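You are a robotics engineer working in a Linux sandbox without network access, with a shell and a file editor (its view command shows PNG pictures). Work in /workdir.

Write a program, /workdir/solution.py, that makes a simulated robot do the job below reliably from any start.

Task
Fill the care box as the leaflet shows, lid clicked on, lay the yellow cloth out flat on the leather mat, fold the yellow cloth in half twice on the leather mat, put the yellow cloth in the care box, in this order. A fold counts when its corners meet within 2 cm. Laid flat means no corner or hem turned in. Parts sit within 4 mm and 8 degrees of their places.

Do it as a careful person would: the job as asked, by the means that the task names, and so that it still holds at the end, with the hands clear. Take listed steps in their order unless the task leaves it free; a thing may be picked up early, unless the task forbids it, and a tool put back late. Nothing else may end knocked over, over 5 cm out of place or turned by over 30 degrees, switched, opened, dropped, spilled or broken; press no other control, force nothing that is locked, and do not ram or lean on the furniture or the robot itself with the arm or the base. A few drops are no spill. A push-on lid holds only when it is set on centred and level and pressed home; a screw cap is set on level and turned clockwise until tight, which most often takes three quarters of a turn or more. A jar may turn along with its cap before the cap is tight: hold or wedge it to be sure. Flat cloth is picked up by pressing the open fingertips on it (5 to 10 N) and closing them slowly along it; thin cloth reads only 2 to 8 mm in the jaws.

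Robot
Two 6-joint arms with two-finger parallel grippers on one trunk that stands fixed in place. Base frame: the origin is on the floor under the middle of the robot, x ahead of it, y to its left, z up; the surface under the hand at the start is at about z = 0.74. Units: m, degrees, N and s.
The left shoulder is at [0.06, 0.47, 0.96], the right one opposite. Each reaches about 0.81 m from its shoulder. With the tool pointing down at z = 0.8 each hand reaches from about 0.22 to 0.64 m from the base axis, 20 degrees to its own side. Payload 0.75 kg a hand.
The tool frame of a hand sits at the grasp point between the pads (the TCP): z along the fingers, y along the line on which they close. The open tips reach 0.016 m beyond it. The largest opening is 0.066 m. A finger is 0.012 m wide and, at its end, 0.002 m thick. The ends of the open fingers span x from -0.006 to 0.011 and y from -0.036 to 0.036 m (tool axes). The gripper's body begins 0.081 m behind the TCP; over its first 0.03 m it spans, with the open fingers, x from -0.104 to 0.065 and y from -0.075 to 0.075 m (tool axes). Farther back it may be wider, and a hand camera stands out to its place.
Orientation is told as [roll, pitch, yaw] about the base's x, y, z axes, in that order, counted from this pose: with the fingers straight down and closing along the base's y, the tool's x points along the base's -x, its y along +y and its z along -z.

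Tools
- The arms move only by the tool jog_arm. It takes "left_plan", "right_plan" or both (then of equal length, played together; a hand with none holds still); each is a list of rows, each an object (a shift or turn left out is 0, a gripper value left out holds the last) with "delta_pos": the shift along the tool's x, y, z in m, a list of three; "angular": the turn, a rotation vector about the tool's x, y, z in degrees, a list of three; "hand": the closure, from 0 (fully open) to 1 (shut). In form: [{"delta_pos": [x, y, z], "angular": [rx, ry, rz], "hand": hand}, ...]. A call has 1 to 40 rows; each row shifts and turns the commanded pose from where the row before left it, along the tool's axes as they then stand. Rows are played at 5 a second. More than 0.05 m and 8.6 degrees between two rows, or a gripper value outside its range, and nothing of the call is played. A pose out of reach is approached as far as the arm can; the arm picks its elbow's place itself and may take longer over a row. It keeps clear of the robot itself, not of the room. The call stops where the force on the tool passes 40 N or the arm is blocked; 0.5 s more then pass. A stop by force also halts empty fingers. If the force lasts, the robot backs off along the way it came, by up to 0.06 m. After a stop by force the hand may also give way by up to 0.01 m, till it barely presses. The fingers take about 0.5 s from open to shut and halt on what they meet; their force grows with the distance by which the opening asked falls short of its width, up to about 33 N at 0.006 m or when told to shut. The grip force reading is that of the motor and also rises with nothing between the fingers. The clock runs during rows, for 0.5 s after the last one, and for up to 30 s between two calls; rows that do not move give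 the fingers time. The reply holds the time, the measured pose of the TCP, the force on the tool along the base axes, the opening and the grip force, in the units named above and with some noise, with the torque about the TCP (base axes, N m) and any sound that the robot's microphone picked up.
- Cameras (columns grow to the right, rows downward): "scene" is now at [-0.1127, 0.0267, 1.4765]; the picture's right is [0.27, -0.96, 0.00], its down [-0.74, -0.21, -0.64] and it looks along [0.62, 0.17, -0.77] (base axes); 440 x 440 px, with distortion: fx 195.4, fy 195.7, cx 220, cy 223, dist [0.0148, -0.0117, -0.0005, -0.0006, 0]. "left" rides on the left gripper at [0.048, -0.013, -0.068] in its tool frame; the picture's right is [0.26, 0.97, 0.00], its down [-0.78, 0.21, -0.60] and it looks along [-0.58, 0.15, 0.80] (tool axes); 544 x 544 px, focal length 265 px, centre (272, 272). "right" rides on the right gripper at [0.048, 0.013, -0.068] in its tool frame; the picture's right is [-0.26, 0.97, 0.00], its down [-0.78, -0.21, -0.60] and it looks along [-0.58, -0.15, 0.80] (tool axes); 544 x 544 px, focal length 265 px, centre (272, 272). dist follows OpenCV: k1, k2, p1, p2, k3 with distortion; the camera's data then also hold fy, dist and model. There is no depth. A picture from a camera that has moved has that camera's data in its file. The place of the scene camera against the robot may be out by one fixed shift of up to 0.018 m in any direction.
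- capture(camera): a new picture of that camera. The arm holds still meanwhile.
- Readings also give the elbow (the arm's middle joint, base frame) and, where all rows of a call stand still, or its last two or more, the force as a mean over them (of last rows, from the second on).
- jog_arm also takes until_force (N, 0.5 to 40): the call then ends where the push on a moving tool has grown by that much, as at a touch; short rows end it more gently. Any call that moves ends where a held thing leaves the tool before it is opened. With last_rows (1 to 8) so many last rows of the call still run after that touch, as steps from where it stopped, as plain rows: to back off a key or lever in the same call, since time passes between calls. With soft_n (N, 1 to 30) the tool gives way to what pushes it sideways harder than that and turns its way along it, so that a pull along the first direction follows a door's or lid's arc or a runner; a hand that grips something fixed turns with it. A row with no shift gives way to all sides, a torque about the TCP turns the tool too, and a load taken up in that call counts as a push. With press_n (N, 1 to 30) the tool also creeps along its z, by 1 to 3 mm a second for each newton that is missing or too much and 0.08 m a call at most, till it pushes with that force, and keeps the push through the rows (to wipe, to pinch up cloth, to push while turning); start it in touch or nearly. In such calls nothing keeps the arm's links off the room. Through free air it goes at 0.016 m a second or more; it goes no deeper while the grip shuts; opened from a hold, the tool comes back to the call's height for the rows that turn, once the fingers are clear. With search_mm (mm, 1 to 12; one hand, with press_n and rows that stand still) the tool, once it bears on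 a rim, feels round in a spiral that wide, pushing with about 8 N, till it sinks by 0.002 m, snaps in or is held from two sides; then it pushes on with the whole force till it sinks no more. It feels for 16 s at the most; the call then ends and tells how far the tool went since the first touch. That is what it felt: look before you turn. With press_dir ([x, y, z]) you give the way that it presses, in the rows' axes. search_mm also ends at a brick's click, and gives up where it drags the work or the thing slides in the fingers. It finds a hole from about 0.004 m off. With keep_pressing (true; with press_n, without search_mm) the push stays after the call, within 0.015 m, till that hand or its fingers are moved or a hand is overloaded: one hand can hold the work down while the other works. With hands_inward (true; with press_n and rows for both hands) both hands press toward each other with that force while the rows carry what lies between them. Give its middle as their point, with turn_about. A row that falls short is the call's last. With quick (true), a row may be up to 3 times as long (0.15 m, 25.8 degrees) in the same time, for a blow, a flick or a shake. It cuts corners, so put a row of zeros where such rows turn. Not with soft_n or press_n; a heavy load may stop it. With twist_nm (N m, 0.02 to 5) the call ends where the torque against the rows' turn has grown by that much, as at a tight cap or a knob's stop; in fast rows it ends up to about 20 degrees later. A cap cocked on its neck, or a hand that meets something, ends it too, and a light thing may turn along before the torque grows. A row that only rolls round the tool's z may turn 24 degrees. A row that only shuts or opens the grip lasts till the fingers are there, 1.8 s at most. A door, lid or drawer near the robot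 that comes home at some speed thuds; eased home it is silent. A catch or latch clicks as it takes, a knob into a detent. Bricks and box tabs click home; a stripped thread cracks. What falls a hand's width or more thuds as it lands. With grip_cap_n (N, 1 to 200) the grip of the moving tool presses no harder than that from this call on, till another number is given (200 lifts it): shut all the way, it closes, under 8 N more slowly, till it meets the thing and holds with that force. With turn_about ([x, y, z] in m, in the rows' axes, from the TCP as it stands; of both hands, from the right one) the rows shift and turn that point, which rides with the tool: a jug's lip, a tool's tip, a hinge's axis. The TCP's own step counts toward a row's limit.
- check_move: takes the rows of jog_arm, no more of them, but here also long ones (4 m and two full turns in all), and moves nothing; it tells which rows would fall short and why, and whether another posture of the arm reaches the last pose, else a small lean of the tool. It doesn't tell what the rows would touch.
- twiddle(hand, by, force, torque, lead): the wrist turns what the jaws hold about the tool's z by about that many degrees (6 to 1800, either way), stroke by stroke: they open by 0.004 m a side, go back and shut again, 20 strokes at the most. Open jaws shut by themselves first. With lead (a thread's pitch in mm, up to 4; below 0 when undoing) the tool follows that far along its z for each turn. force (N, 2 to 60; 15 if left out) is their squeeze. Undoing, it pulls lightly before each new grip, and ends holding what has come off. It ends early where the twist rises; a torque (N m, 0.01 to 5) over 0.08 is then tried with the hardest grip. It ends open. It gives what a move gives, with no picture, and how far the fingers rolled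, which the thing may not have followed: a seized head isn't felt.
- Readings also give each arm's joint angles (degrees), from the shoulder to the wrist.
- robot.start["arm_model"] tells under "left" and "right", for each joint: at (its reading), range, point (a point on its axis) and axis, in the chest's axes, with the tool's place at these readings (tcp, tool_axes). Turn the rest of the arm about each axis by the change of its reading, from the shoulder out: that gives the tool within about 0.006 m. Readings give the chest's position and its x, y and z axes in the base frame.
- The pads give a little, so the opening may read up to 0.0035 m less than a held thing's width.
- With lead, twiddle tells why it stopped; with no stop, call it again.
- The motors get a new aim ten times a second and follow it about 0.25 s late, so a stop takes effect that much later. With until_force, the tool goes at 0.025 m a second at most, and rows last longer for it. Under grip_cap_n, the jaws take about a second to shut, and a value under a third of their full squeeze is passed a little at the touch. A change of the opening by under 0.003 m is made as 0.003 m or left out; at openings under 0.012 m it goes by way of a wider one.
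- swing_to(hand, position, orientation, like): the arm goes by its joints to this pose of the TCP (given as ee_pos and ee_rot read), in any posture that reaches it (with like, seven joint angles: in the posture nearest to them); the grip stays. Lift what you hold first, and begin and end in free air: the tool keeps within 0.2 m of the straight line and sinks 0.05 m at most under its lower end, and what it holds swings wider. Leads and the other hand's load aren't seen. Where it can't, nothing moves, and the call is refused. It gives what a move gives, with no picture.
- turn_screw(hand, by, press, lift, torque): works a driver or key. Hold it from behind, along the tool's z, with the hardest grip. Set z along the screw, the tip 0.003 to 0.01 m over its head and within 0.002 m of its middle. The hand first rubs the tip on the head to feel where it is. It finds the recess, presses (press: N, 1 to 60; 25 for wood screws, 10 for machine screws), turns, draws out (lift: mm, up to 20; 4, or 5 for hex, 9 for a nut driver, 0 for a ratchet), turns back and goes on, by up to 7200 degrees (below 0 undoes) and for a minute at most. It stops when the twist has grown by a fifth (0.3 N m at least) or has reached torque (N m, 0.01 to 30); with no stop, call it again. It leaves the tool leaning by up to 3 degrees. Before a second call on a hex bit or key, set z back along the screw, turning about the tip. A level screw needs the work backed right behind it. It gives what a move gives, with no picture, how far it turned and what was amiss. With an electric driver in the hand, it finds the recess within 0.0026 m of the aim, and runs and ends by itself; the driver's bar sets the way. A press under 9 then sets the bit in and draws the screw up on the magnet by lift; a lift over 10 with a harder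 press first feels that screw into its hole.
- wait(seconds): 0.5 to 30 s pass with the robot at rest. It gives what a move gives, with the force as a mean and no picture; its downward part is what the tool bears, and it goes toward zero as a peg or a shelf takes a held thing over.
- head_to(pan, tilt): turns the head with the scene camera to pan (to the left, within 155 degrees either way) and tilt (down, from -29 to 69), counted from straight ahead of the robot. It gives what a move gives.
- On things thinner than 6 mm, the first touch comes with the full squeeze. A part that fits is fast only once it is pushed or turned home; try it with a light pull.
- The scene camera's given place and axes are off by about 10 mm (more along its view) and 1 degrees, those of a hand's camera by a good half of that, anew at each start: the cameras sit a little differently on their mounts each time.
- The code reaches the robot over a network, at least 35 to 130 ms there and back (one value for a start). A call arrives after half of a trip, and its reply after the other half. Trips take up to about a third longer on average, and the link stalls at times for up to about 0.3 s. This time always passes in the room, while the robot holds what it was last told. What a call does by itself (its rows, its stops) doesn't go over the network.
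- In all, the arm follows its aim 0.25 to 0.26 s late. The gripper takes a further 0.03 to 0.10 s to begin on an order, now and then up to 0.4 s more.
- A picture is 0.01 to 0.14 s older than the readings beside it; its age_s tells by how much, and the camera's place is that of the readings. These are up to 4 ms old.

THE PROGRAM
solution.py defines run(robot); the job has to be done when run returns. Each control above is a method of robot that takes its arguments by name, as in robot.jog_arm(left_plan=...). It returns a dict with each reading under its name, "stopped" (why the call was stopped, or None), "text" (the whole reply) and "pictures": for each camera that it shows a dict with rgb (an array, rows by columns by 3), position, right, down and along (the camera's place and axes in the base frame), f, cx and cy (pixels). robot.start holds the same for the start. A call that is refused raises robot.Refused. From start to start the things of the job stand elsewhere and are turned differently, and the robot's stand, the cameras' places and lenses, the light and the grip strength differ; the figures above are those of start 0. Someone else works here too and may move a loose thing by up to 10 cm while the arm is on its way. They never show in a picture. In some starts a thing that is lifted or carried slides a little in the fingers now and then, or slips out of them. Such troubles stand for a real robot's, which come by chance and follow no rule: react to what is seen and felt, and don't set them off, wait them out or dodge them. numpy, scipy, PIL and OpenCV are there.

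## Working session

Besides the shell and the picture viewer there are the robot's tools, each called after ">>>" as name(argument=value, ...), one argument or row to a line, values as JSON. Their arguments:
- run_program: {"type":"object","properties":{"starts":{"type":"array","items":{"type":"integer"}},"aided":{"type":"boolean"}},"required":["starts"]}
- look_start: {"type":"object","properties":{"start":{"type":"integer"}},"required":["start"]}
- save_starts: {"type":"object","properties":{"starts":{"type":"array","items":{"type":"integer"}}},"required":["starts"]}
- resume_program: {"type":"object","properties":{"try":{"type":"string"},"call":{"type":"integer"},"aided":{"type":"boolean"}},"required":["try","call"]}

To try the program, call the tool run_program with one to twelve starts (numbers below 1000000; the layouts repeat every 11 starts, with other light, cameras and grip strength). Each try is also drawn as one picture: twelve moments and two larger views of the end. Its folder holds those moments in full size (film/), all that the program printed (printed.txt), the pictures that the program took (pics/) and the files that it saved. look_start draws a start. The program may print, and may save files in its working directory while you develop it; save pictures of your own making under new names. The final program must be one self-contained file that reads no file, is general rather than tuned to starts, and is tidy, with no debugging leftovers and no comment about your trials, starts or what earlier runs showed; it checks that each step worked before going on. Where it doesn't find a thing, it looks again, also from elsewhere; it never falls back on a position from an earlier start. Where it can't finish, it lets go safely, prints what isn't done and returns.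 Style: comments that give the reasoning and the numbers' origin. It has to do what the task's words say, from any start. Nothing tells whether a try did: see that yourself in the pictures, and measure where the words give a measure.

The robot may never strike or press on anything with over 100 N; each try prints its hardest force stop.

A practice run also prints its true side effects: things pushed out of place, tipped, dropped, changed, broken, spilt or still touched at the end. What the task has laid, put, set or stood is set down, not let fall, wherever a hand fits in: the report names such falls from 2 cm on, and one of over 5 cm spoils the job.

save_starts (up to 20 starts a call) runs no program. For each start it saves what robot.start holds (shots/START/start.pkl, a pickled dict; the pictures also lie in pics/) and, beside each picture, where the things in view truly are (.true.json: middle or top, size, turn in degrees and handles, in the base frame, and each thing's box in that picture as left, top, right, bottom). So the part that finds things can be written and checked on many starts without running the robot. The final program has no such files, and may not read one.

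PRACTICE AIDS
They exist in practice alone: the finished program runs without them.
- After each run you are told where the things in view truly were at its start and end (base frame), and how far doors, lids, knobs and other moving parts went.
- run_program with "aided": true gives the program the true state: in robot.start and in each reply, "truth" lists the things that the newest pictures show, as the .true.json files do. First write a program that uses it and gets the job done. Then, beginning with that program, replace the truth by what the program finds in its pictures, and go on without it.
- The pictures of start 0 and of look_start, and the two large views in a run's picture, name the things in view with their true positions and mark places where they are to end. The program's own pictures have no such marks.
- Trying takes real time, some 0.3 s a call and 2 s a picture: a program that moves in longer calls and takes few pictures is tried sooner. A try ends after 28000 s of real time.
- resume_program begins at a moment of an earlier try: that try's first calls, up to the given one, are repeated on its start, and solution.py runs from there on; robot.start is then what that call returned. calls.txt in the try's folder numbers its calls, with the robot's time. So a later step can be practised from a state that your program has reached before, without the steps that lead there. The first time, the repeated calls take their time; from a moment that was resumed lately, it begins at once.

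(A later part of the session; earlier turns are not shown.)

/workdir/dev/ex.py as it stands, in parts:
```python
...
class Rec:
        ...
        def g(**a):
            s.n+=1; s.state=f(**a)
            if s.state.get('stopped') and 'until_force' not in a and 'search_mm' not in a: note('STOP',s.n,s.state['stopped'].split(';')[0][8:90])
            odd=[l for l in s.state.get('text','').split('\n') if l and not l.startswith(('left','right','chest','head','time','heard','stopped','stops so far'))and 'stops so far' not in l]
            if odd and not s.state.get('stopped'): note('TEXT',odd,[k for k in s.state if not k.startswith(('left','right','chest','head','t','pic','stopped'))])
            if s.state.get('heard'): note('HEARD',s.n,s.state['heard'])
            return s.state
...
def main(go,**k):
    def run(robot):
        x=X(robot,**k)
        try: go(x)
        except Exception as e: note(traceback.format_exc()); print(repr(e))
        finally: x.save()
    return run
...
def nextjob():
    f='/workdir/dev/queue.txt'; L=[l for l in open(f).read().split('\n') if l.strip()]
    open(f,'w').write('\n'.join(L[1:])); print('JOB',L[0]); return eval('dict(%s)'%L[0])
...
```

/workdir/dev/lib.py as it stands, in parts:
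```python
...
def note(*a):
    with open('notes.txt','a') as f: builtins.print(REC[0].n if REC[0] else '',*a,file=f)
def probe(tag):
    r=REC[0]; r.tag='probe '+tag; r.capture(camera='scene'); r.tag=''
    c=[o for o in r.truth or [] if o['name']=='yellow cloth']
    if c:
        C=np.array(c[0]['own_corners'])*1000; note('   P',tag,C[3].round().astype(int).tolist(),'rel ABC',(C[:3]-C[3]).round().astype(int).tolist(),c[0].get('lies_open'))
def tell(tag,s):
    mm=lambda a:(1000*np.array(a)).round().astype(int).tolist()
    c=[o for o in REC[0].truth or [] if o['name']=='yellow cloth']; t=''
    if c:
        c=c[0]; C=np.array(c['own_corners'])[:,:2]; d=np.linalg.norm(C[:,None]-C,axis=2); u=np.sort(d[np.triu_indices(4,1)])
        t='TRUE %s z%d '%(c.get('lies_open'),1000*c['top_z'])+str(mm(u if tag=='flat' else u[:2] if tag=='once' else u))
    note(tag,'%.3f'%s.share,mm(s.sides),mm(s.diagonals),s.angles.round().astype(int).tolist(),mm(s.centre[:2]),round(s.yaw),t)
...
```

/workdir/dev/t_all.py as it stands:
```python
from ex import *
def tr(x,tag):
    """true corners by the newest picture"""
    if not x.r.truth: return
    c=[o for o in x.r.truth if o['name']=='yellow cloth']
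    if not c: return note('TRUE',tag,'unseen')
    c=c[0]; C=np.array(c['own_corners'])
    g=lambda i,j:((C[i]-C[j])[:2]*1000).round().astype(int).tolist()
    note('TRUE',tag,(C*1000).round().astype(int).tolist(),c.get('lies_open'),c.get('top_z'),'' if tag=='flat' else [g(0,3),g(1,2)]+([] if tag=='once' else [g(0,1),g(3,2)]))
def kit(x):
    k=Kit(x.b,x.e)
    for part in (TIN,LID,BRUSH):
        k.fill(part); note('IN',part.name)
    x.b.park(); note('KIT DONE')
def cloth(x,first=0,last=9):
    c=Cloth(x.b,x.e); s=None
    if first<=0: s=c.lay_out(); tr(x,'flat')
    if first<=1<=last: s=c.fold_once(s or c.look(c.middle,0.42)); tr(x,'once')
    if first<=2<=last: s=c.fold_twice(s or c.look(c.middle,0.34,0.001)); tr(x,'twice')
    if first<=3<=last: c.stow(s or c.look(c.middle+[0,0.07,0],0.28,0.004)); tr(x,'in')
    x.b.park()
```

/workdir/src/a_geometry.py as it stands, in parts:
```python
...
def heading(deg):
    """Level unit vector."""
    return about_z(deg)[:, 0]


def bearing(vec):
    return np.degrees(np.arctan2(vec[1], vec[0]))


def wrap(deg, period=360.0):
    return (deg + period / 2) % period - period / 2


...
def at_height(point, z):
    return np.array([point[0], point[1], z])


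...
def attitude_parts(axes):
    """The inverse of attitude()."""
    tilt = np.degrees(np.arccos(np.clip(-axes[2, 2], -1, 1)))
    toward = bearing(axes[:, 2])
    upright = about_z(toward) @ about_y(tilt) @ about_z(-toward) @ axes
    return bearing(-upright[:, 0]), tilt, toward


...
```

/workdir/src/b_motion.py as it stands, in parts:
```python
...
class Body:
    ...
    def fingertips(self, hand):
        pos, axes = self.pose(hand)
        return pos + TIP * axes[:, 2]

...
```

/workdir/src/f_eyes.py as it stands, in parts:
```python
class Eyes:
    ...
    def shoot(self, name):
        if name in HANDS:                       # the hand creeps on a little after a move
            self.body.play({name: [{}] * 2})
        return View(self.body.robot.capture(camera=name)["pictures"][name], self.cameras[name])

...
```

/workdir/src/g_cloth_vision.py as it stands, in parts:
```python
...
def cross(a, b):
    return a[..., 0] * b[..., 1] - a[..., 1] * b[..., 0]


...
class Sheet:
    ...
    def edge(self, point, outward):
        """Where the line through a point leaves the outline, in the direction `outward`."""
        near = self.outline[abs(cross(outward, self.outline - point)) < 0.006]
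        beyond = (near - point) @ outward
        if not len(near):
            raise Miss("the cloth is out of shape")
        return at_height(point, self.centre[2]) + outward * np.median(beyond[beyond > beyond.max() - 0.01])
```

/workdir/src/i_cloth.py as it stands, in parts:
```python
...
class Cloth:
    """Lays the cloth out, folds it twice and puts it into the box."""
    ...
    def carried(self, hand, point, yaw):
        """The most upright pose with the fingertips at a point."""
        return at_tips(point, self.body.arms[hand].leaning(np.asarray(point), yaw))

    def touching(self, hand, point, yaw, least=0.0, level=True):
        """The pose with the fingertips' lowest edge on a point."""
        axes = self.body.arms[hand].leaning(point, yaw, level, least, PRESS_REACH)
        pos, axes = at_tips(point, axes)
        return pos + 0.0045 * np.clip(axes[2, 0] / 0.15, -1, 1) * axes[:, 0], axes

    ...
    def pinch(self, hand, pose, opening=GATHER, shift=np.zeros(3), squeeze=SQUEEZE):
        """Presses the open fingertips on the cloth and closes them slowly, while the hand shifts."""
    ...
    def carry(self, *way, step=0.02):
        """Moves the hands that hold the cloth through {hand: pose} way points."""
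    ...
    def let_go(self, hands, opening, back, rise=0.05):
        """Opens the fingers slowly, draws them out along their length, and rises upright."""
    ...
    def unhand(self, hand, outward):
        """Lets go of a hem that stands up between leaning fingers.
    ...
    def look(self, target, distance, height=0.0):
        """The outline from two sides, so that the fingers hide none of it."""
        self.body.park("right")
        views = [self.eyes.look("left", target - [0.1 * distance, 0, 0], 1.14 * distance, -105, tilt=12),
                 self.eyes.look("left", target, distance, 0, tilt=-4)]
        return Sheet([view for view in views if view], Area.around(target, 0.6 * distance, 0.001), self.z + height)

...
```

```bash
cd /workdir; cat src/g_cloth_vision.py src/f_eyes.py; cat dev/tv.py dev/cn.sh dev/lg.py dev/pp.py; ls runs | tail -12; cat runs/097_start2/notes.txt | cut -c1-220
```

```text
# ----------------------------------------------------------------------------
# Seeing the cloth
# ----------------------------------------------------------------------------
CLOTH_SIDE = 0.298
CORNER_WAYS = np.array([[-1, -1, 0], [1, -1, 0], [1, 1, 0], [-1, 1, 0]])     # near right, far right, far left, near left


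class Corner:
    """A corner of the cloth: its tip and the directions of its two hems, anticlockwise."""

    def __init__(self, tip, hems, lengths):
        self.tip, self.hems, self.lengths = tip, hems, lengths
        self.inward = unit(hems[0] + hems[1])


def outlines(mask, area):
    """The outlines of a mask's patches, anticlockwise, a point to the millimetre."""
    found = []
    for contour in cv2.findContours(np.uint8(mask > 0.5), cv2.RETR_EXTERNAL, cv2.CHAIN_APPROX_NONE)[0]:
        if cv2.contourArea(contour) * area.cell ** 2 > 0.03 ** 2:
            cols, rows = contour[::-1, 0].T
            points = ndimage.gaussian_filter1d(area.place(rows, cols), 1.0, axis=0, mode="wrap")
            run = np.r_[0, np.cumsum(np.linalg.norm(np.diff(points, axis=0), axis=1))]
            along = np.arange(0, run[-1], 0.001)
            points = np.stack([np.interp(along, run, points[:, i]) for i in (0, 1)], 1)
            found.append(points if cv2.contourArea(np.float32(points), oriented=True) > 0 else points[::-1])
    return found


def cross(a, b):
    return a[..., 0] * b[..., 1] - a[..., 1] * b[..., 0]


def inner_angles(points, arm):
    """The angle at each point of an outline, between the points `arm` millimetres before and after it."""
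    ahead, behind = np.roll(points, -arm, 0) - points, np.roll(points, arm, 0) - points
    return np.degrees(np.arctan2(cross(ahead, behind), (ahead * behind).sum(1))) % 360


def seen_corners(view, area, z):
    """Sharp, roughly square corners with straight sides in the cloth's outline."""
    corners = []
    hidden = view.flatten(view.mask("dark") * (1 - view.mask("cloth")) - 1, area, z) > -0.5
    hidden = cv2.dilate(cv2.morphologyEx(np.uint8(hidden), cv2.MORPH_OPEN, np.ones((7, 7))), np.ones((7, 7)))
    for points in outlines(view.flatten(view.mask("cloth"), area, z), area):
        seen = area.look_up(hidden, points) == 0
        angle = inner_angles(points, 14)
        for i in np.flatnonzero((angle == ndimage.minimum_filter1d(angle, 21, mode="wrap")) & (angle < 125)):
            if not seen[np.arange(i - 16, i + 17) % len(points)].all():
                continue
            lines, lengths = [], []
            for way in (1, -1):
                side = points[(i + way * np.arange(3, 150)) % len(points)]
                middle = side[:20].mean(0)
                along = np.linalg.svd(side[:20] - middle)[2][0]
                along *= np.sign(along @ (middle - points[i]))
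                astray = abs(cross(along, side - middle)) > 0.001 + 0.00012 * np.arange(len(side))
                lengths.append(0.003 + 0.001 * np.argmax(np.r_[astray, True]))
                lines.append((middle, along))
            (p, a), (q, b) = lines
            if min(lengths) > 0.018 and 55 < np.degrees(np.arctan2(cross(a, b), a @ b)) < 120:
                tip = p + a * cross(q - p, b) / cross(a, b)
                if norm(tip - points[i]) < 0.004:
                    corners.append(Corner(at_height(tip, z), [at_height(a, 0), at_height(b, 0)], lengths))
    return corners


class Sheet:
    """The cloth's outline from above, taken as a quadrilateral."""

    def __init__(self, views, area, z):
        weights = [cv2.erode(view.shows(area, z), np.ones((9, 9))) for view in views]
        mask = sum(w * view.flatten(view.mask("cloth"), area, z) for w, view in zip(weights, views))
        patches = outlines(cv2.GaussianBlur(mask / (sum(weights) + 1e-6), (0, 0), 1.0), area)
        if not patches:
            raise Miss("the cloth is not to be seen")
        flat = np.float32(max(patches, key=len))
        self.outline = np.c_[flat, np.full(len(flat), z)]
        moments = cv2.moments(flat * 1000)
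        self.share = moments["m00"] / (1000 * CLOTH_SIDE) ** 2          # of the whole cloth's area
        self.centre = np.array([moments["m10"] / moments["m00"] / 1000, moments["m01"] / moments["m00"] / 1000, z])
        self.yaw = wrap(cv2.minAreaRect(flat * 1000)[2], 90)
        self.ahead, self.left = heading(self.yaw), heading(self.yaw + 90)
        farthest = (self.outline @ about_z(self.yaw) @ CORNER_WAYS.T).argmax(0)
        self.corners, self.angles = self.outline[farthest], inner_angles(flat, 25)[farthest]
        self.sides = np.linalg.norm(np.roll(self.corners, -1, 0) - self.corners, axis=1)
        self.diagonals = np.linalg.norm(self.corners[:2] - self.corners[2:], axis=1)

    def is_rectangle(self, depth, width, within):
        return (abs(self.sides - [depth, width, depth, width]).max() < within
                and abs(self.diagonals - np.hypot(depth, width)).max() < 1.2 * within)

    def edge(self, point, outward):
        """Where the line through a point leaves the outline, in the direction `outward`."""
        near = self.outline[abs(cross(outward, self.outline - point)) < 0.006]
        beyond = (near - point) @ outward
        if not len(near):
            raise Miss("the cloth is out of shape")
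        return at_height(point, self.centre[2]) + outward * np.median(beyond[beyond > beyond.max() - 0.01])
class Eyes:
    """Takes pictures and finds the things of the job in them."""

    def __init__(self, body):
        self.body = body
        pictures = body.robot.start["pictures"]
        self.cameras = {h: Camera(pictures[h], body.arms[h], body.reading(h)) for h in HANDS}
        self.cameras["scene"] = Camera(pictures["scene"])
        self.mat = self.box = None

    def shoot(self, name):
        if name in HANDS:                       # the hand creeps on a little after a move
            self.body.play({name: [{}] * 2})
        return View(self.body.robot.capture(camera=name)["pictures"][name], self.cameras[name])

    def overview(self):
        self.body.park()
        return self.shoot("scene")

    def viewpoint(self, hand, target, distance, yaw, tilt=0.0, floor=0.1):
        """A pose from which the hand camera sees `target` above the fingers, or None."""
        arm = self.body.arms[hand]
        sight = unit([-0.27, -0.07 * arm.sign, 0.96])        # towards the picture's upper middle
        for tilt in np.arange(tilt, 56, 3.0):
            axes = attitude(yaw, tilt, arm.outward(target))
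            pos = target - axes @ (distance * sight + self.cameras[hand].in_tool()[0])
            pos[2] = max(pos[2], TABLE_Z + floor)
            if arm.reaches(pos, axes) and pos[0] < 0.6:      # the leaflets stand beyond x = 0.72
                return pos, axes
        return None

    def look(self, hand, target, distance, yaw=None, **limits):
        yaw = self.body.arms[hand].outward(target) if yaw is None else yaw
        pose = self.viewpoint(hand, np.asarray(target, float), distance, yaw, **limits)
        if pose is None:
            return None
        self.body.travel(hand, *pose)
        return self.shoot(hand)

    def survey(self):
        """Calibrates both arms and all cameras on the mat and the box."""
        body = self.body
        body.park()
        body.set_opening(HANDS, MAX_OPEN)
        for pan, tilt in ((12, 53), (16, 50), (8, 56), (20, 55)):
            body.state = body.robot.head_to(pan=pan, tilt=tilt)
            scene = self.shoot("scene")
            learn_grey([scene])
            mat, box = rough_mat(scene), rough_box(scene)
            if mat is None or box is None:
                continue
            views = {"scene": [scene]}
            for hand, target in (("left", (mat[:3] + box[:3]) / 2), ("right", mat[:3] - [0, 0.08, 0])):
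                out = body.arms[hand].outward(target)
                # Each joint has to take well-spread angles for its offset to show.
                found = [self.look(hand, target, distance, out + turn, tilt=lean) for turn, lean, distance in (
                    (-140, 25, 0.3), (-85, -12, 0.22), (-45, 30, 0.3), (0, -12, 0.3), (10, 30, 0.24),
                    (60, 0, 0.2), (95, 30, 0.32), (140, 0, 0.24))]
                views[hand] = [view for view in found if view]
                learn_grey(views[hand])
                body.park()
            again = self.shoot("scene")
            moved = [now is None or norm(now[:2] - then[:2]) > 0.01 or abs(wrap(now[3] - then[3])) > 4
                     for now, then in ((rough_mat(again), mat), (rough_box(again), box))]
            if any(moved):
                continue
            self.mat, self.box, share = calibrate(self.cameras, views, mat, box)
            for hand in HANDS:
                body.resync(hand)
            if min(share.values()) > 0.7:
                return
        raise Trouble("the mat and the box were not found")

    def fit_box(self, view, box, least=15):
        """The box in a hand's picture, within some millimetres of `box`, or None if too little of it agrees."""
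        box = prior = np.array([*box[:2], self.mat[2] + BOX_HEIGHT - 0.0015, box[3], 0, 0])
        for reach in (12, 6, 3):
            edges = box_edges(view, box, reach)
            box = solve(box, prior, 3 * np.array([0.004, 0.004, 0.001, 1, 0.2, 0.2]),
                        [(range(6), lambda values: edges.misses(view, values))], 0.2 * reach)
        fits = abs(edges.misses(view, box)) < 1.2
        return box if fits.sum() > least and fits.mean() > 0.6 else None

    def find_box(self):
        """Finds the box in the scene picture and measures it with the left hand's camera."""
        for turn in (0, -60, 60):
            box = rough_box(self.overview())
            if box is not None:
                view = self.look("left", box[:3], 0.3, self.body.arms["left"].outward(box) + turn)
                box = self.fit_box(view, BOX.align(view, box, 0.016, 3)[1], least=60) if view else None
            if box is not None:
                self.box = box
                return box
        raise Trouble("the box was not found")

    def ground(self, point):
        """The height of what a thing stands on at this place."""
        def within(thing, middle, size):
            return (abs(((np.array(point[:2]) - thing[:2]) @ about_z(thing[3])[:2, :2]) - middle) < size / 2).all()
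        if within(self.box, 0, BOX_SIZE):
            return self.box[2] - (BOX_HEIGHT - BOX_FLOOR) * within(self.box, TRAY, TRAY_SIZE)
        return self.mat[2] - MAT_THICK * (not within(self.mat, 0, MAT_SIZE))

    def wide_views(self):
        views = []
        for hand, target, yaws in (("right", [0.55, -0.12], (0, 70)), ("left", [0.55, 0.12], (-20,)),
                                   ("left", [0.45, 0.45], (0,))):
            views += [self.look(hand, at_height(target, TABLE_Z), 0.33, yaw) for yaw in yaws]
            self.body.park()
        return [view for view in views if view]

    def candidates(self, part, views, count=3):
        """The likeliest places of a part, on the table or on the box, best first."""
        area, found = Area((0.26, -0.42), (0.74, 0.68), 0.0015), []
        for z in (self.mat[2] + part.height, self.box[2] + part.height):
            weights = [cv2.erode(view.shows(area, z), np.ones((31, 31))) for view in views]
            score = sum(w * part.match(view, area, z) for w, view in zip(weights, views)) / (sum(weights) + 0.3)
            for cell in np.argwhere((score == ndimage.maximum_filter(score, 41)) & (score > 0.1)):
                place = area.place(*cell)
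                if abs(self.ground(place) + part.height - z) < 0.01:
                    found.append((score[tuple(cell)], np.array([*place, self.ground(place) + part.height, 0, 0, 0])))
        places = [place for _, place in sorted(found, key=lambda f: -f[0])[:count]]
        if part.length:                         # the way it points, from the spread of its colour
            for place in places:
                near = Area.around(place, 0.08, 0.002)
                mask = sum(view.flatten(view.mask("brush"), near, place[2] - 0.008) for view in views)
                spread = np.cov(near.points(0)[..., :2].reshape(-1, 2).T, aweights=mask.ravel() ** 2 + 1e-9)
                place[3] = bearing(np.linalg.eigh(spread)[1][:, 1])
        return places

    def identify(self, part, view, near):
        """The part's form (a brush may have fallen) and place in a close picture, or None."""
        area, best = Area.around(near, 0.11, 0.0015), (0.0, None)
        score = part.match(view, area, near[2]) * (np.linalg.norm(area.points(near[2]) - near[:3], axis=2) < 0.05)
        spot = area.place(*np.unravel_index(score.argmax(), score.shape))
        forms = ((BRUSH, 180), (FALLEN_BRUSH, 360)) if part.length else ((part, 1),)
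        ground, lifts = self.ground(spot), [0]
        if sample(view.mask("cloth"), view.project(circle(spot, 0.045, ground, 24)[0])).mean() > 0.4:
            lifts += [0.008, 0.016, 0.024]      # it may lie on the cloth,
        if ground > self.mat[2] + 0.01:
            lifts += [-0.009, -0.017, 0.011]    # in a recess, or on the tin
        for lift in lifts:
            for form, turn in forms:
                place, share = form.measure(view, at_height(spot, ground + form.height + lift), 0.035, range(0, turn, 4))
                share *= form.looks_right(view, place)
                if share > best[0] + 0.1 * (lift != 0):
                    best = share, (form, place)
            if best[0] > 0.7:
                break
        self.best=best[0]
        return best[1] if best[0] > (0.7 if part is TIN else 0.45) else None
"""top views: tv.py RUN[,RUN] 'indices or tag-substring' [cols] [x0 y0 x1 y1 cell]"""
import sys; sys.path.insert(0,'/workdir/dev')
from lib import *
a=sys.argv; box=[float(v) for v in a[4:9]] if len(a)>4 else [0.22,-0.02,0.66,0.42,0.0013]
ims=[];lab=[]
for r in a[1].split(','):
    r=glob.glob(f'/workdir/runs/{r}*')[0].split('/')[-1]; d,V=views(r); start=int(r.split('start')[1]); dy=0.05*(start%11==8)
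    for h in HANDS:
        pass
    idx=eval(a[2]) if a[2][0] in '[r' and a[2][-1] in '])' else [i for i,p in enumerate(d['pics']) if any(t in p['tag'] for t in a[2].split('|')) and p['cam']!='scene' and not(i+1<len(d['pics']) and d['pics'][i+1]['tag']==p['tag'] and d['pics'][i+1]['n']-p['n']<=3)]
    for i in idx:
        if not -len(d['pics'])<=i<len(d['pics']): continue
        v=V(i); A=Area((box[0],box[1]+dy),(box[2],box[3]+dy),box[4]); im=np.clip(v.flatten(v.rgb,A,d['cal']['mat'][2]+0.001),0,255).astype(np.uint8)[::-1,::-1,::-1].copy()
        t=[o for o in d['pics'][i]['truth'] or [] if o['name']=='yellow cloth']
        if t:
            m=d['cal']['mat']
            for k,c in enumerate(t[0]['own_corners']):
                p=placed(m,np.array(c)-[0.455,0.195+dy,0.742]); q=np.array(A.shape)-1-(p[:2]-A.low)/A.cell
                cv2.circle(im,(int(q[1]),int(q[0])),2,(255,0,0),-1); cv2.putText(im,'ABCD'[k],(int(q[1])+3,int(q[0])-3),0,0.4,(255,0,0),1)
        ims.append(im); lab.append(f"{r[:3]}_{start} {i} n{d['pics'][i]['n']}")
mont(ims,'/workdir/dev/m.png',cols=int(a[3]) if len(a)>3 else 5,size=ims[0].shape[1::-1],labels=lab); print(len(ims))
#!/bin/bash
# cloth notes: cn.sh RUN [pattern]
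for f in /workdir/runs/$1*/notes.txt; do echo "== $f" | sed 's/.workdir.runs.//'; (grep -q 'KIT DONE' $f && sed -n '/KIT DONE/,$p' $f || cat $f) | grep -v '^  File\|^    [a-z~^]\|^ *[~^]*$\| seen \|Traceback\|TEXT' | grep -E "${2:-.}" | cut -c1-${3:-170}; done
import sys; sys.path.insert(0,'/workdir/dev')
from lib import *
d,V=views(sys.argv[1]); a,b=int(sys.argv[2]),int(sys.argv[3]); arms,_=setup(d)
for h in HANDS: arms[h].offsets=d['cal']['off'][h]
for l in d['log']:
    if a<=l['n']<=b:
        p,A=arms[l['h']].true_pose(*l['read']); c=(l['cmd'][0]-l['read'][0])*1000
        print(l['n'],l['h'][0],(p*1000).round(1),np.round(attitude_parts(A),1),'cmd-read',c.round(1),l['rows'],{k:v for k,v in l['o'].items() if k!='press_dir'} or '',(l['stop'] or '')[:30])
"""raw pictures: pp.py RUN[,RUN] 'indices or tag' cols [x0 y0 x1 y1 scale]"""
import sys; sys.path.insert(0,'/workdir/dev')
from lib import *
a=sys.argv; ims=[];lab=[]
for r in a[1].split(','):
    r=glob.glob(f'/workdir/runs/{r}*')[0].split('/')[-1]; d=load(r)
    idx=eval(a[2]) if a[2][0]=='[' else [i for i,p in enumerate(d['pics']) if any(t in p['tag'] for t in a[2].split('|'))]
    for i in idx:
        im=d['pics'][i]['rgb'][...,::-1]
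        if len(a)>4:
            x0,y0,x1,y1=map(int,a[4:8]); im=cv2.resize(im[y0:y1,x0:x1],None,fx=float(a[8]),fy=float(a[8]),interpolation=cv2.INTER_CUBIC)
        ims.append(np.ascontiguousarray(im)); lab.append(f"{r[:3]}_{r.split('start')[1]} {i} n{d['pics'][i]['n']}")
mont(ims,'/workdir/dev/m.png',cols=int(a[3]),size=ims[0].shape[1::-1],labels=lab); print(len(ims))
086_start2
087_start2
088_start2
089_start2
090_start2
091_start2
092_start2
093_start2
094_start2
095_start2
096_start2
097_start2
11 turned 0.248 [144, 141, 146, 143] [203, 203] [106, 103, 91, 106] [413, 187] 1 TRUE 0.26 z762 [4, 6, 6, 8, 9, 12]
25 turned 0.250 [144, 149, 142, 143] [204, 205] [101, 91, 106, 108] [369, 174] 18 TRUE 0.27 z761 [5, 6, 7, 8, 10, 13]
37 over 0.239 [119, 146, 141, 150] [189, 204] [121, 93, 107, 104] [294, 175] 0 TRUE 0.26 z754 [5, 6, 7, 7, 10, 11]
38    P over [219, 242, 724] rel ABC [[-7, 2, 1], [-4, 6, 13], [0, 10, 14]] 0.26
38 corner [0.222 0.247 0.744]
41 STOP 41 in row 1 (left hand): the force on the tool passed its limit at 44 N (the readings
42 STOP 42 in row 3 (left hand): the force on the tool passed its limit at 48 N (the readings
46    clamp 0.0
47    P shut [219, 242, 724] rel ABC [[-7, 2, 1], [-4, 6, 13], [0, 10, 14]] 0.26
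50 Traceback (most recent call last):
  File "/workdir/dev/ex.py", line 66, in run
    try: go(x)
         ~~^^^
  File "/workdir/dev/t_st.py", line 44, in go
    s=c.look(np.array([tray[0],c.middle[1],c.z]),0.28,0.004); tell('turned',s); f(c,s,tray,**J); tr(x,'in')
                                                                                ~^^^^^^^^^^^^^^
  File "/workdir/dev/t_st.py", line 37, in clamp
    c.carry({'left':at_tips(spot+[0.005,0.005,0.03],axes)},step=0.012)
    ~~~~~~~^^^^^^^^^^^^^^^^^^^^^^^^^^^^^^^^^^^^^^^^^^^^^^^^^^^^^^^^^^^
  File "/workdir/src/i_cloth.py", line 84, in carry
    raise Miss("the cloth slipped")
lib.Miss: the cloth slipped
```

```bash
cd /workdir; for r in 091 092 093 094 095 096; do echo == $r; grep -h JOB runs/$r*/printed.txt; cut -c1-150 runs/$r*/notes.txt | grep -v TEXT | head -24; done; cat src/d_things.py | head -60
```

```text
== 091
JOB go=1
11 turned 0.248 [143, 142, 146, 144] [203, 203] [107, 101, 92, 106] [413, 187] 1 TRUE 0.26 z762 [4, 6, 6, 8, 9, 12]
18    P under [[337, 98, 744], [334, 105, 745], [332, 109, 745], [339, 104, 743]] 0.27
19    scoop 0.0027
20    P shut [[336, 94, 744], [332, 103, 746], [330, 112, 745], [338, 100, 743]] 0.26
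22    P in [[342, 144, 744], [341, 154, 747], [336, 168, 746], [344, 150, 743]] 0.26
24    P in [[347, 263, 745], [346, 273, 747], [337, 293, 745], [349, 269, 743]] 0.26
26    P in [[346, 315, 743], [345, 325, 746], [335, 345, 745], [348, 320, 743]] 0.26
28    P in [[341, 370, 764], [341, 383, 775], [331, 406, 765], [343, 372, 760]] 0.28
37 stowed 0.279 [184, 149, 141, 135] [213, 215] [16, 117, 99, 110] [416, 441] 2 TRUE 0.28 z781 [3, 11, 13, 25, 36, 38]
50 stowed 0.268 [145, 142, 142, 159] [205, 212] [104, 99, 100, 110] [413, 502] 3 TRUE 0.28 z764 [2, 10, 10, 27, 37, 38]
50 TRUE in [[339, 423, 748], [338, 433, 750], [327, 458, 748], [341, 423, 746]] 0.28 0.764 [[-2, 0], [11, -25], [1, -10], [14, -35]]
== 092
JOB side=0.04
11 turned 0.249 [143, 142, 147, 142] [203, 203] [106, 103, 91, 108] [413, 187] 2 TRUE 0.26 z762 [4, 6, 6, 8, 9, 12]
18    P under [347, 104, 743] rel ABC [[-1, -6, 1], [-5, 0, 2], [-7, 4, 2]] 0.26
19    scoop 0.0034
20    P shut [352, 97, 743] rel ABC [[-1, -7, 3], [-13, 11, 1], [-15, 15, 1]] 0.27
22    P in [334, 149, 743] rel ABC [[-2, -7, 2], [-14, 23, 1], [-16, 27, 1]] 0.27
24    P in [310, 284, 743] rel ABC [[-3, -6, 2], [-8, 27, 1], [-9, 31, 1]] 0.26
26    P in [315, 328, 743] rel ABC [[-3, -5, 0], [-9, 29, 0], [-11, 32, 1]] 0.27
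28    P in [322, 384, 767] rel ABC [[-3, -1, 7], [-10, 25, -10], [-12, 26, -9]] 0.26
37 stowed 0.280 [149, 145, 151, 162] [212, 216] [108, 114, 87, 101] [403, 442] -10 TRUE 0.27 z778 [1, 3, 27, 27, 28, 29]
51 stowed 0.270 [144, 146, 150, 159] [210, 214] [96, 102, 86, 103] [412, 500] -6 TRUE 0.28 z762 [1, 4, 31, 32, 33, 34]
51 TRUE in [[329, 428, 748], [321, 460, 747], [320, 461, 748], [332, 431, 746]] 0.28 0.762 [[-3, -3], [1, -1], [8, -32], [12, -30]]
== 093
JOB side=0.04,push=0.02,deep=0.012
11 turned 0.249 [143, 142, 146, 143] [203, 203] [105, 104, 91, 107] [413, 187] 2 TRUE 0.26 z762 [4, 6, 6, 8, 9, 12]
18    P under [342, 112, 743] rel ABC [[-1, -6, 1], [-5, 1, 2], [-7, 5, 2]] 0.26
19    scoop 0.0029
20    P shut [354, 90, 743] rel ABC [[-2, -6, 3], [-14, 10, 2], [-16, 14, 1]] 0.27
22    P in [336, 144, 743] rel ABC [[-2, -5, 2], [-15, 23, 1], [-16, 27, 1]] 0.26
24    P in [318, 276, 743] rel ABC [[-3, -5, 2], [-11, 28, 1], [-11, 32, 1]] 0.26
26    P in [318, 322, 743] rel ABC [[-3, -5, 2], [-10, 29, 0], [-12, 33, 0]] 0.27
28    P in [325, 378, 757] rel ABC [[-4, -4, 5], [-11, 27, 4], [-13, 29, 4]] 0.26
37 stowed 0.263 [137, 140, 150, 159] [210, 204] [98, 117, 87, 102] [406, 440] -10 TRUE 0.27 z780 [2, 6, 29, 31, 32, 33]
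50 stowed 0.272 [144, 146, 151, 158] [210, 214] [95, 104, 84, 104] [412, 496] -7 TRUE 0.28 z761 [1, 4, 32, 33, 34, 34]
50 TRUE in [[327, 426, 748], [319, 458, 747], [318, 459, 747], [331, 428, 746]] 0.28 0.761 [[-4, -2], [1, -1], [8, -32], [13, -31]]
== 094
JOB side=0.02
11 turned 0.249 [143, 142, 147, 143] [203, 203] [106, 103, 91, 108] [413, 187] 1 TRUE 0.26 z762 [4, 6, 6, 8, 9, 12]
17    pinch left [ 0.1  1.4 -0.2] 8
19    width 0.007
20    P shut [333, 97, 743] rel ABC [[-3, -6, 2], [-8, 5, 4], [-12, 16, 1]] 0.25
22    P in [338, 152, 743] rel ABC [[-2, -6, 1], [-7, 15, 3], [-14, 28, 0]] 0.25
24    P in [328, 283, 743] rel ABC [[-3, -6, 2], [-5, 16, 3], [-11, 29, 0]] 0.25
26    P in [332, 324, 743] rel ABC [[-2, -6, 0], [-4, 16, 3], [-11, 29, 3]] 0.26
28    P in [327, 363, 744] rel ABC [[-2, -6, 2], [-2, 12, 22], [-10, 25, 24]] 0.25
37 stowed 0.244 [138, 129, 144, 144] [200, 192] [114, 135, 95, 109] [406, 429] 1 TRUE 0.26 z773 [5, 11, 14, 16, 25, 29]
51 stowed 0.264 [144, 144, 146, 158] [209, 209] [101, 103, 92, 106] [411, 491] -3 TRUE 0.28 z766 [3, 16, 17, 19, 32, 34]
51 TRUE in [[330, 417, 748], [330, 436, 750], [323, 450, 747], [332, 419, 746]] 0.28 0.766 [[-2, -2], [7, -14], [0, -19], [9, -31]]
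== 095
JOB side=0.0,wide=0.035
11 turned 0.249 [142, 142, 145, 144] [203, 203] [108, 103, 93, 108] [413, 187] 2 TRUE 0.26 z762 [4, 6, 6, 8, 9, 12]
18    pinch left [ 0.1 -0.4  0.2] 10
20    width 0.0066
21    P shut [341, 101, 743] rel ABC [[-1, -6, 1], [-5, 2, 4], [-8, 12, 2]] 0.26
23    P in [336, 156, 743] rel ABC [[-2, -6, 1], [-4, 2, 4], [-10, 20, 2]] 0.25
25    P in [333, 284, 743] rel ABC [[-2, -6, 1], [-5, 2, 4], [-11, 21, 1]] 0.26
27    P in [335, 326, 743] rel ABC [[-2, -6, 1], [-4, 2, 2], [-12, 22, 1]] 0.25
29    P in [334, 364, 743] rel ABC [[-3, -5, 2], [-5, 2, 11], [-12, 19, 24]] 0.25
38 stowed 0.249 [146, 147, 138, 140] [197, 206] [111, 99, 96, 110] [411, 427] -4 TRUE 0.25 z774 [5, 6, 7, 19, 23, 26]
51 stowed 0.257 [145, 144, 139, 154] [204, 207] [110, 100, 97, 107] [410, 495] 0 TRUE 0.27 z764 [3, 7, 8, 21, 28, 29]
51 TRUE in [[333, 420, 747], [331, 428, 750], [323, 447, 747], [335, 422, 746]] 0.27 0.764 [[-2, -2], [8, -19], [2, -8], [12, -25]]
== 096
JOB f="scoop"
11 turned 0.248 [143, 142, 146, 144] [203, 203] [106, 102, 93, 106] [413, 187] 2 TRUE 0.26 z762 [4, 6, 6, 8, 9, 12]
18    P under [340, 116, 743] rel ABC [[-2, -7, 1], [-6, 0, 2], [-8, 4, 2]] 0.27
19    scoop 0.0
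20    P shut [339, 114, 743] rel ABC [[-2, -6, 1], [-5, 1, 2], [-7, 5, 2]] 0.27
21 Traceback (most recent call last):
  File "/workdir/dev/ex.py", line 66, in run
    try: go(x)
         ~~^^^
  File "/workdir/dev/t_st.py", line 44, in go
    s=c.look(np.array([tray[0],c.middle[1],c.z]),0.28,0.004); tell('turned',s); f(c,s,tray,**J); tr(x,'in')
                                                                                ~^^^^^^^^^^^^^^
  File "/workdir/dev/t_st.py", line 21, in scoop
    c.carry({"left": c.trailing(np.array(point)-[side,0,0])}, step=0.015); probe("in")
    ~~~~~~~^^^^^^^^^^^^^^^^^^^^^^^^^^^^^^^^^^^^^^^^^^^^^^^^^^^^^^^^^^^^^^
  File "/workdir/src/i_cloth.py", line 84, in carry
    raise Miss("the cloth slipped")
lib.Miss: the cloth slipped

# ----------------------------------------------------------------------------
# The things of the job.  Sizes were measured in close pictures.
# ----------------------------------------------------------------------------
TABLE_Z = 0.74                                 # as told; refined by the survey
MAT_SIZE, MAT_THICK = np.array([0.39, 0.365]), 0.002
BOX_SIZE, BOX_HEIGHT, BOX_FLOOR = np.array([0.216, 0.29]), 0.022, 0.004
POCKET, POCKET_RADIUS = np.array([-0.0657, 0.105]), 0.0268       # in the box's own axes
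SLOT, SLOT_SIZE = np.array([0.0435, 0.105]), np.array([0.1076, 0.0256])
TRAY, TRAY_SIZE = np.array([0.0, -0.037]), np.array([0.204, 0.204])

MAT_EDGES = rectangle((0, 0), MAT_SIZE, 0.0, 0.012)
BOX_EDGES = rectangle((0, 0), BOX_SIZE, 0.0, 0.01)
RECESS_EDGES = [np.concatenate(part) for part in zip(
    circle(POCKET, POCKET_RADIUS, 0.0, 32), rectangle(SLOT, SLOT_SIZE, 0.0, 0.008),
    rectangle(TRAY, TRAY_SIZE, 0.0, 0.014))]


def frame(values):
    """Place and axes from x, y, z, yaw and, if given, a small lean about x and y."""
    lean = rot(np.radians([values[4], values[5], 0])) if len(values) > 4 else np.eye(3)
    return np.array(values[:3]), lean @ about_z(values[3])


def placed(values, points):
    pos, axes = frame(values)
    points = np.asarray(points, float)
    if points.shape[-1] == 2:
        points = np.concatenate([points, 0 * points[..., :1]], -1)
    return pos + points @ axes.T


class Edges:
    """Edge points of a thing, in its own axes, and where a picture shows them."""

    def __init__(self, *parts):
        self.points, self.pixels, self.normals = (np.concatenate(p) for p in zip(*parts))

    def misses(self, view, values):
        return ((view.project(placed(values, self.points)) - self.pixels) * self.normals).sum(1)


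def trace(view, values, edges, reach, inner, outer, keep=None, least=1e-6, **step):
    """Finds level edges of a thing near where `values` puts them."""
    points, outward = placed(values, edges[0]), edges[1] @ frame(values)[1].T
    at, normals, seen = view.across(points, np.cross(UP, outward), outward)
    pixels, strength = view.edge_search(at, normals, reach, inner, outer, **step)
    seen &= strength > least
    if keep:                                    # by the side of the edge that the camera is on
        seen &= keep * ((view.pos - points) * outward).sum(1) > 0.002
    return edges[0][seen], pixels[seen], normals[seen]


def mat_edges(view, mat, reach):
    return Edges(trace(view, mat, MAT_EDGES, reach, view.mask("mat"), view.mask("grey")))


def box_edges(view, box, reach):
    """The box's far edges stand against the table; all others are bright top against shade."""
    wood, light = view.mask("wood"), view.mask("light")
    parts = [trace(view, box, BOX_EDGES, reach, wood, view.mask("grey") + view.mask("mat"), keep=-1)]
```

```bash
cd /workdir; cat > dev/t_pl.py <<'EOF'
from t_all import *
def plough(c,edge,inward,thick,opening,push,gap=0.005,lean=0):
    yaw = wrap(bearing(inward) + 90, 180)
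    pos, axes = c.touching("left", at_height(edge, c.z + thick / 2) + (opening / 2 - gap) * inward, yaw)
    turned = rot((thick / opening) * np.cross(inward, UP)) @ axes
    return c.pinch("left", (pos + TIP * (axes - turned)[:, 2], turned), opening, push * opening * inward, 200)
def go(x):
    c=Cloth(x.b,x.e); b=x.b; J=dict(out=90,side=0,wide=0.035,push=0.6,thick=0.006,high=0.042,gap=0.005,rel=0); J.update(nextjob()); note(J); g=type('J',(),J)
    s=c.look(np.array([0.413,c.middle[1],c.z]),0.28,0.004); tell('turned',s); probe('before')
    out=heading(s.yaw+g.out); edge=s.edge(s.centre+g.side*np.cross(UP,out),out)
    plough(c,edge,-out,g.thick,g.wide,g.push,g.gap); probe('shut'); x.r.tag='grip'; x.e.shoot('left'); x.r.tag=''
    p=b.fingertips('left'); R=b.aim['left'][1]; yaw=attitude_parts(R)[0]
    c.carry({'left':c.carried('left',p+0.035*out+g.high*UP,yaw)},{'left':c.carried('left',p+0.08*out+g.high*UP,yaw)},step=0.015); probe('dragged')
    x.r.tag='grip'; x.e.shoot('left'); x.r.tag=''
    c.carry({'left':c.carried('left',p+0.105*out+0.012*UP,yaw)},step=0.015)
    if g.rel: c.unhand('left',out)
    else: c.let_go(['left'],0.03,0.0)
    s=c.look(s.centre+0.08*out,0.28,0.004); tell('end',s); probe('end')
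EOF
cat > solution.py <<'EOF'
import sys; sys.path.insert(0,'/workdir/dev')
from t_pl import *
run=main(go)
EOF
cat > dev/queue.txt <<'EOF'
wide=0.026
out=-90,wide=0.04,rel=1
out=0,wide=0.035
wide=0.035,push=0.9
EOF
```

```text
(no output)
```

>>> resume_program(
  try="090_start2",
  call=445,
  aided=true,
)

```text
start 2: the program ran to its end; ended at 654 s after 19 calls; force stops 0; side effects: none; picture: runs/098_start2/film.png
truly, at the start (base frame, m): care box middle [0.457, 0.382, 0.753], turned 84.0 degrees; polish tin middle [0.476, -0.088, 0.759], turned -104.0 degrees; polish brush middle [0.615, -0.075, 0.757], turned -3.0 degrees; polish tin lid middle [0.607, -0.167, 0.745], turned 68.0 degrees; yellow cloth middle [0.389, -0.132, 0.758], its own corners [[0.358, -0.022, 0.741], [0.364, -0.124, 0.741], [0.49, -0.229, 0.741], [0.319, -0.151, 0.741]], 24% lying open; leather mat top [0.455, 0.195, 0.742], turned -90.0 degrees; care box top [0.494, 0.378, 0.747], turned 84.0 degrees; drip pan middle [0.315, -0.26, 0.745], turned -90.0 degrees; drip pan middle [0.41, -0.26, 0.745], turned -90.0 degrees; drip pan middle [0.5, -0.307, 0.745], turned -90.0 degrees; drip pan middle [0.315, -0.355, 0.745], turned -90.0 degrees; drip pan middle [0.41, -0.355, 0.745], turned -90.0 degrees; short candle arm middle [0.585, -0.32, 0.767], turned -90.0 degrees
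truly, at the end (base frame, m): care box middle [0.442, 0.503, 0.751], turned -91.0 degrees; polish brush middle [0.546, 0.458, 0.762], turned 90.0 degrees; polish tin lid middle [0.548, 0.568, 0.78], turned 146.0 degrees; yellow cloth middle [0.404, 0.171, 0.745], its own corners [[0.337, 0.097, 0.744], [0.334, 0.104, 0.745], [0.332, 0.108, 0.745], [0.339, 0.103, 0.743]], 27% lying open; leather mat top [0.455, 0.195, 0.742], turned -90.0 degrees; care box top [0.405, 0.504, 0.745], turned -91.0 degrees; drip pan middle [0.315, -0.355, 0.745], turned -90.0 degrees; drip pan middle [0.41, -0.355, 0.745], turned -90.0 degrees; long candle arm middle [0.31, -0.595, 0.769], turned -90.0 degrees; drip pan middle [0.315, -0.26, 0.745], turned -90.0 degrees; drip pan middle [0.41, -0.26, 0.745], turned -90.0 degrees; care kit leaflet middle [0.798, 0.187, 0.873], turned -89.0 degrees; drip pan middle [0.5, -0.307, 0.745], turned -90.0 degrees; candlestick foot middle [0.49, -0.595, 0.819], turned -90.0 degrees; short candle arm middle [0.585, -0.32, 0.767], turned -90.0 degrees
JOB wide=0.026
Miss('the cloth slipped')
```

>>> resume_program(
  try="090_start2",
  call=445,
  aided=true,
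)

```text
start 2: the program ran to its end; ended at 675 s after 35 calls; force stops 0; side effects: none; picture: runs/099_start2/film.png
truly, at the start (base frame, m): care box middle [0.457, 0.382, 0.753], turned 84.0 degrees; polish tin middle [0.476, -0.088, 0.759], turned -104.0 degrees; polish brush middle [0.615, -0.075, 0.757], turned -3.0 degrees; polish tin lid middle [0.607, -0.167, 0.745], turned 68.0 degrees; yellow cloth middle [0.389, -0.132, 0.758], its own corners [[0.358, -0.022, 0.741], [0.364, -0.124, 0.741], [0.49, -0.229, 0.741], [0.319, -0.151, 0.741]], 24% lying open; leather mat top [0.455, 0.195, 0.742], turned -90.0 degrees; care box top [0.494, 0.378, 0.747], turned 84.0 degrees; drip pan middle [0.315, -0.26, 0.745], turned -90.0 degrees; drip pan middle [0.41, -0.26, 0.745], turned -90.0 degrees; drip pan middle [0.5, -0.307, 0.745], turned -90.0 degrees; drip pan middle [0.315, -0.355, 0.745], turned -90.0 degrees; drip pan middle [0.41, -0.355, 0.745], turned -90.0 degrees; short candle arm middle [0.585, -0.32, 0.767], turned -90.0 degrees
truly, at the end (base frame, m): care box middle [0.442, 0.503, 0.751], turned -91.0 degrees; polish tin middle [0.548, 0.568, 0.764], turned -43.0 degrees; polish brush middle [0.546, 0.458, 0.762], turned 90.0 degrees; yellow cloth middle [0.412, 0.086, 0.745], its own corners [[0.351, 0.016, 0.744], [0.346, 0.01, 0.745], [0.343, 0.011, 0.746], [0.351, 0.024, 0.743]], 27% lying open; leather mat top [0.455, 0.195, 0.742], turned -90.0 degrees; care box top [0.405, 0.504, 0.745], turned -91.0 degrees; drip pan middle [0.315, -0.355, 0.745], turned -90.0 degrees; drip pan middle [0.41, -0.355, 0.745], turned -90.0 degrees; long candle arm middle [0.31, -0.595, 0.769], turned -90.0 degrees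; drip pan middle [0.315, -0.26, 0.745], turned -90.0 degrees; drip pan middle [0.41, -0.26, 0.745], turned -90.0 degrees; drip pan middle [0.5, -0.307, 0.745], turned -90.0 degrees; candlestick foot middle [0.49, -0.595, 0.819], turned -90.0 degrees; short candle arm middle [0.585, -0.32, 0.767], turned -90.0 degrees; care kit leaflet middle [0.798, 0.187, 0.873], turned -89.0 degrees
JOB out=-90,wide=0.04,rel=1
```

>>> resume_program(
  try="090_start2",
  call=445,
  aided=true,
)

```text
start 2: the program ran to its end; ended at 672 s after 33 calls; force stops 0; side effects: none; picture: runs/100_start2/film.png
truly, at the start (base frame, m): care box middle [0.457, 0.382, 0.753], turned 84.0 degrees; polish tin middle [0.476, -0.088, 0.759], turned -104.0 degrees; polish brush middle [0.615, -0.075, 0.757], turned -3.0 degrees; polish tin lid middle [0.607, -0.167, 0.745], turned 68.0 degrees; yellow cloth middle [0.389, -0.132, 0.758], its own corners [[0.358, -0.022, 0.741], [0.364, -0.124, 0.741], [0.49, -0.229, 0.741], [0.319, -0.151, 0.741]], 24% lying open; leather mat top [0.455, 0.195, 0.742], turned -90.0 degrees; care box top [0.494, 0.378, 0.747], turned 84.0 degrees; drip pan middle [0.315, -0.26, 0.745], turned -90.0 degrees; drip pan middle [0.41, -0.26, 0.745], turned -90.0 degrees; drip pan middle [0.5, -0.307, 0.745], turned -90.0 degrees; drip pan middle [0.315, -0.355, 0.745], turned -90.0 degrees; drip pan middle [0.41, -0.355, 0.745], turned -90.0 degrees; short candle arm middle [0.585, -0.32, 0.767], turned -90.0 degrees
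truly, at the end (base frame, m): care box middle [0.442, 0.503, 0.751], turned -91.0 degrees; polish tin middle [0.548, 0.568, 0.764], turned -43.0 degrees; polish brush middle [0.546, 0.458, 0.762], turned 90.0 degrees; polish tin lid middle [0.548, 0.568, 0.78], turned 146.0 degrees; yellow cloth middle [0.495, 0.188, 0.745], its own corners [[0.429, 0.112, 0.744], [0.428, 0.119, 0.746], [0.426, 0.123, 0.745], [0.431, 0.119, 0.743]], 27% lying open; leather mat top [0.455, 0.195, 0.742], turned -90.0 degrees; care box top [0.405, 0.504, 0.745], turned -91.0 degrees; care kit leaflet middle [0.798, 0.187, 0.873], turned -89.0 degrees; drip pan middle [0.315, -0.355, 0.745], turned -90.0 degrees; drip pan middle [0.41, -0.355, 0.745], turned -90.0 degrees; long candle arm middle [0.31, -0.595, 0.769], turned -90.0 degrees; drip pan middle [0.315, -0.26, 0.745], turned -90.0 degrees; drip pan middle [0.41, -0.26, 0.745], turned -90.0 degrees; drip pan middle [0.5, -0.307, 0.745], turned -90.0 degrees; candlestick foot middle [0.49, -0.595, 0.819], turned -90.0 degrees; short candle arm middle [0.585, -0.32, 0.767], turned -90.0 degrees
JOB out=0,wide=0.035
```

>>> resume_program(
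  try="090_start2",
  call=445,
  aided=true,
)

```text
start 2: the program ran to its end; ended at 670 s after 32 calls; force stops 0; side effects: none; picture: runs/101_start2/film.png
truly, at the start (base frame, m): care box middle [0.457, 0.382, 0.753], turned 84.0 degrees; polish tin middle [0.476, -0.088, 0.759], turned -104.0 degrees; polish brush middle [0.615, -0.075, 0.757], turned -3.0 degrees; polish tin lid middle [0.607, -0.167, 0.745], turned 68.0 degrees; yellow cloth middle [0.389, -0.132, 0.758], its own corners [[0.358, -0.022, 0.741], [0.364, -0.124, 0.741], [0.49, -0.229, 0.741], [0.319, -0.151, 0.741]], 24% lying open; leather mat top [0.455, 0.195, 0.742], turned -90.0 degrees; care box top [0.494, 0.378, 0.747], turned 84.0 degrees; drip pan middle [0.315, -0.26, 0.745], turned -90.0 degrees; drip pan middle [0.41, -0.26, 0.745], turned -90.0 degrees; drip pan middle [0.5, -0.307, 0.745], turned -90.0 degrees; drip pan middle [0.315, -0.355, 0.745], turned -90.0 degrees; drip pan middle [0.41, -0.355, 0.745], turned -90.0 degrees; short candle arm middle [0.585, -0.32, 0.767], turned -90.0 degrees
truly, at the end (base frame, m): care box middle [0.442, 0.503, 0.751], turned -91.0 degrees; polish brush middle [0.546, 0.458, 0.762], turned 90.0 degrees; polish tin lid middle [0.548, 0.568, 0.78], turned 146.0 degrees; yellow cloth middle [0.409, 0.259, 0.745], its own corners [[0.345, 0.178, 0.744], [0.343, 0.186, 0.747], [0.33, 0.213, 0.743], [0.347, 0.184, 0.743]], 28% lying open; leather mat top [0.455, 0.195, 0.742], turned -90.0 degrees; care box top [0.405, 0.504, 0.745], turned -91.0 degrees; drip pan middle [0.315, -0.355, 0.745], turned -90.0 degrees; drip pan middle [0.41, -0.355, 0.745], turned -90.0 degrees; long candle arm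 middle [0.31, -0.595, 0.769], turned -90.0 degrees; drip pan middle [0.315, -0.26, 0.745], turned -90.0 degrees; drip pan middle [0.41, -0.26, 0.745], turned -90.0 degrees; drip pan middle [0.5, -0.307, 0.745], turned -90.0 degrees; candlestick foot middle [0.49, -0.595, 0.819], turned -90.0 degrees; short candle arm middle [0.585, -0.32, 0.767], turned -90.0 degrees; care kit leaflet middle [0.798, 0.187, 0.873], turned -89.0 degrees
JOB wide=0.035,push=0.9
```

```bash
cd /workdir; for r in 098 099 100 101; do echo == $r; cut -c1-150 runs/$r*/notes.txt | grep -v 'TEXT\|turned' | head -14; done; python dev/pp.py 098,099,100,101 grip 4 140 200 420 420 1.2
```

```text
== 098
0 {'out': 90, 'side': 0, 'wide': 0.026, 'push': 0.6, 'thick': 0.006, 'high': 0.042, 'gap': 0.005, 'rel': 0}
7    P before [340, 117, 743] rel ABC [[-2, -6, 1], [-6, 1, 2], [-7, 5, 2]] 0.26
14    pinch left [-1.   1.8 -0.1] 13
15    width 0.0
16    P shut [339, 104, 743] rel ABC [[-2, -6, 1], [-5, 1, 2], [-7, 5, 2]] 0.26
19 Traceback (most recent call last):
  File "/workdir/dev/ex.py", line 66, in run
    try: go(x)
         ~~^^^
  File "/workdir/dev/t_pl.py", line 13, in go
    c.carry({'left':c.carried('left',p+0.035*out+g.high*UP,yaw)},{'left':c.carried('left',p+0.08*out+g.high*UP,yaw)},step=0.015); probe('dragged')
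    ~~~~~~~^^^^^^^^^^^^^^^^^^^^^^^^^^^^^^^^^^^^^^^^^^^^^^^^^^^^^^^^^^^^^^^^^^^^^^^^^^^^^^^^^^^^^^^^^^^^^^^^^^^^^^^^^^^^^^^^^^^^^
  File "/workdir/src/i_cloth.py", line 84, in carry
    raise Miss("the cloth slipped")
== 099
0 {'out': -90, 'side': 0, 'wide': 0.04, 'push': 0.6, 'thick': 0.006, 'high': 0.042, 'gap': 0.005, 'rel': 1}
7    P before [340, 117, 743] rel ABC [[-2, -6, 1], [-6, 1, 2], [-7, 5, 2]] 0.26
14    pinch left [ 1.1  0.2 -0.1] 9
16    width 0.0085
17    P shut [348, 119, 743] rel ABC [[0, -6, 0], [-9, 1, 5], [-12, 2, 7]] 0.25
21    P dragged [351, 46, 750] rel ABC [[-3, -3, 17], [-7, -1, 29], [-9, 4, 34]] 0.24
34 end 0.248 [134, 140, 149, 143] [203, 197] [100, 140, 87, 102] [422, 83] 0 TRUE 0.27 z759 [3, 8, 8, 9, 15, 15]
35    P end [351, 24, 743] rel ABC [[0, -8, 1], [-5, -14, 2], [-8, -13, 3]] 0.27
== 100
0 {'out': 0, 'side': 0, 'wide': 0.035, 'push': 0.6, 'thick': 0.006, 'high': 0.042, 'gap': 0.005, 'rel': 0}
7    P before [340, 117, 743] rel ABC [[-2, -6, 1], [-6, 1, 2], [-7, 5, 2]] 0.26
13    pinch left [-0.1  1.8 -0. ] 10
15    width 0.007
16    P shut [328, 117, 743] rel ABC [[-2, -7, 1], [-5, 0, 2], [-7, 5, 2]] 0.26
20    P dragged [412, 118, 743] rel ABC [[-2, -6, 1], [-4, 1, 3], [-6, 5, 2]] 0.26
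32 end 0.250 [142, 140, 149, 144] [204, 202] [105, 103, 100, 106] [505, 189] 2 TRUE 0.27 z759 [3, 4, 6, 7, 7, 11]
33    P end [431, 119, 743] rel ABC [[-2, -7, 1], [-3, 0, 3], [-5, 4, 2]] 0.27
== 101
0 {'out': 90, 'side': 0, 'wide': 0.035, 'push': 0.9, 'thick': 0.006, 'high': 0.042, 'gap': 0.005, 'rel': 0}
7    P before [340, 117, 743] rel ABC [[-2, -6, 1], [-6, 1, 2], [-7, 5, 2]] 0.26
13    pinch left [-0.2  0.9 -0.1] 10
14    width 0.0042
15    P shut [344, 90, 743] rel ABC [[-1, -6, 1], [-5, 1, 4], [-9, 14, 2]] 0.26
19    P dragged [346, 171, 743] rel ABC [[-2, -7, 1], [-4, 2, 4], [-15, 29, 1]] 0.26
31 end 0.259 [142, 142, 136, 158] [202, 206] [107, 106, 97, 111] [417, 256] 0 TRUE 0.28 z763 [4, 6, 8, 30, 34, 38]
32    P end [347, 184, 743] rel ABC [[-2, -6, 1], [-4, 2, 4], [-17, 29, 0]] 0.28
7
```

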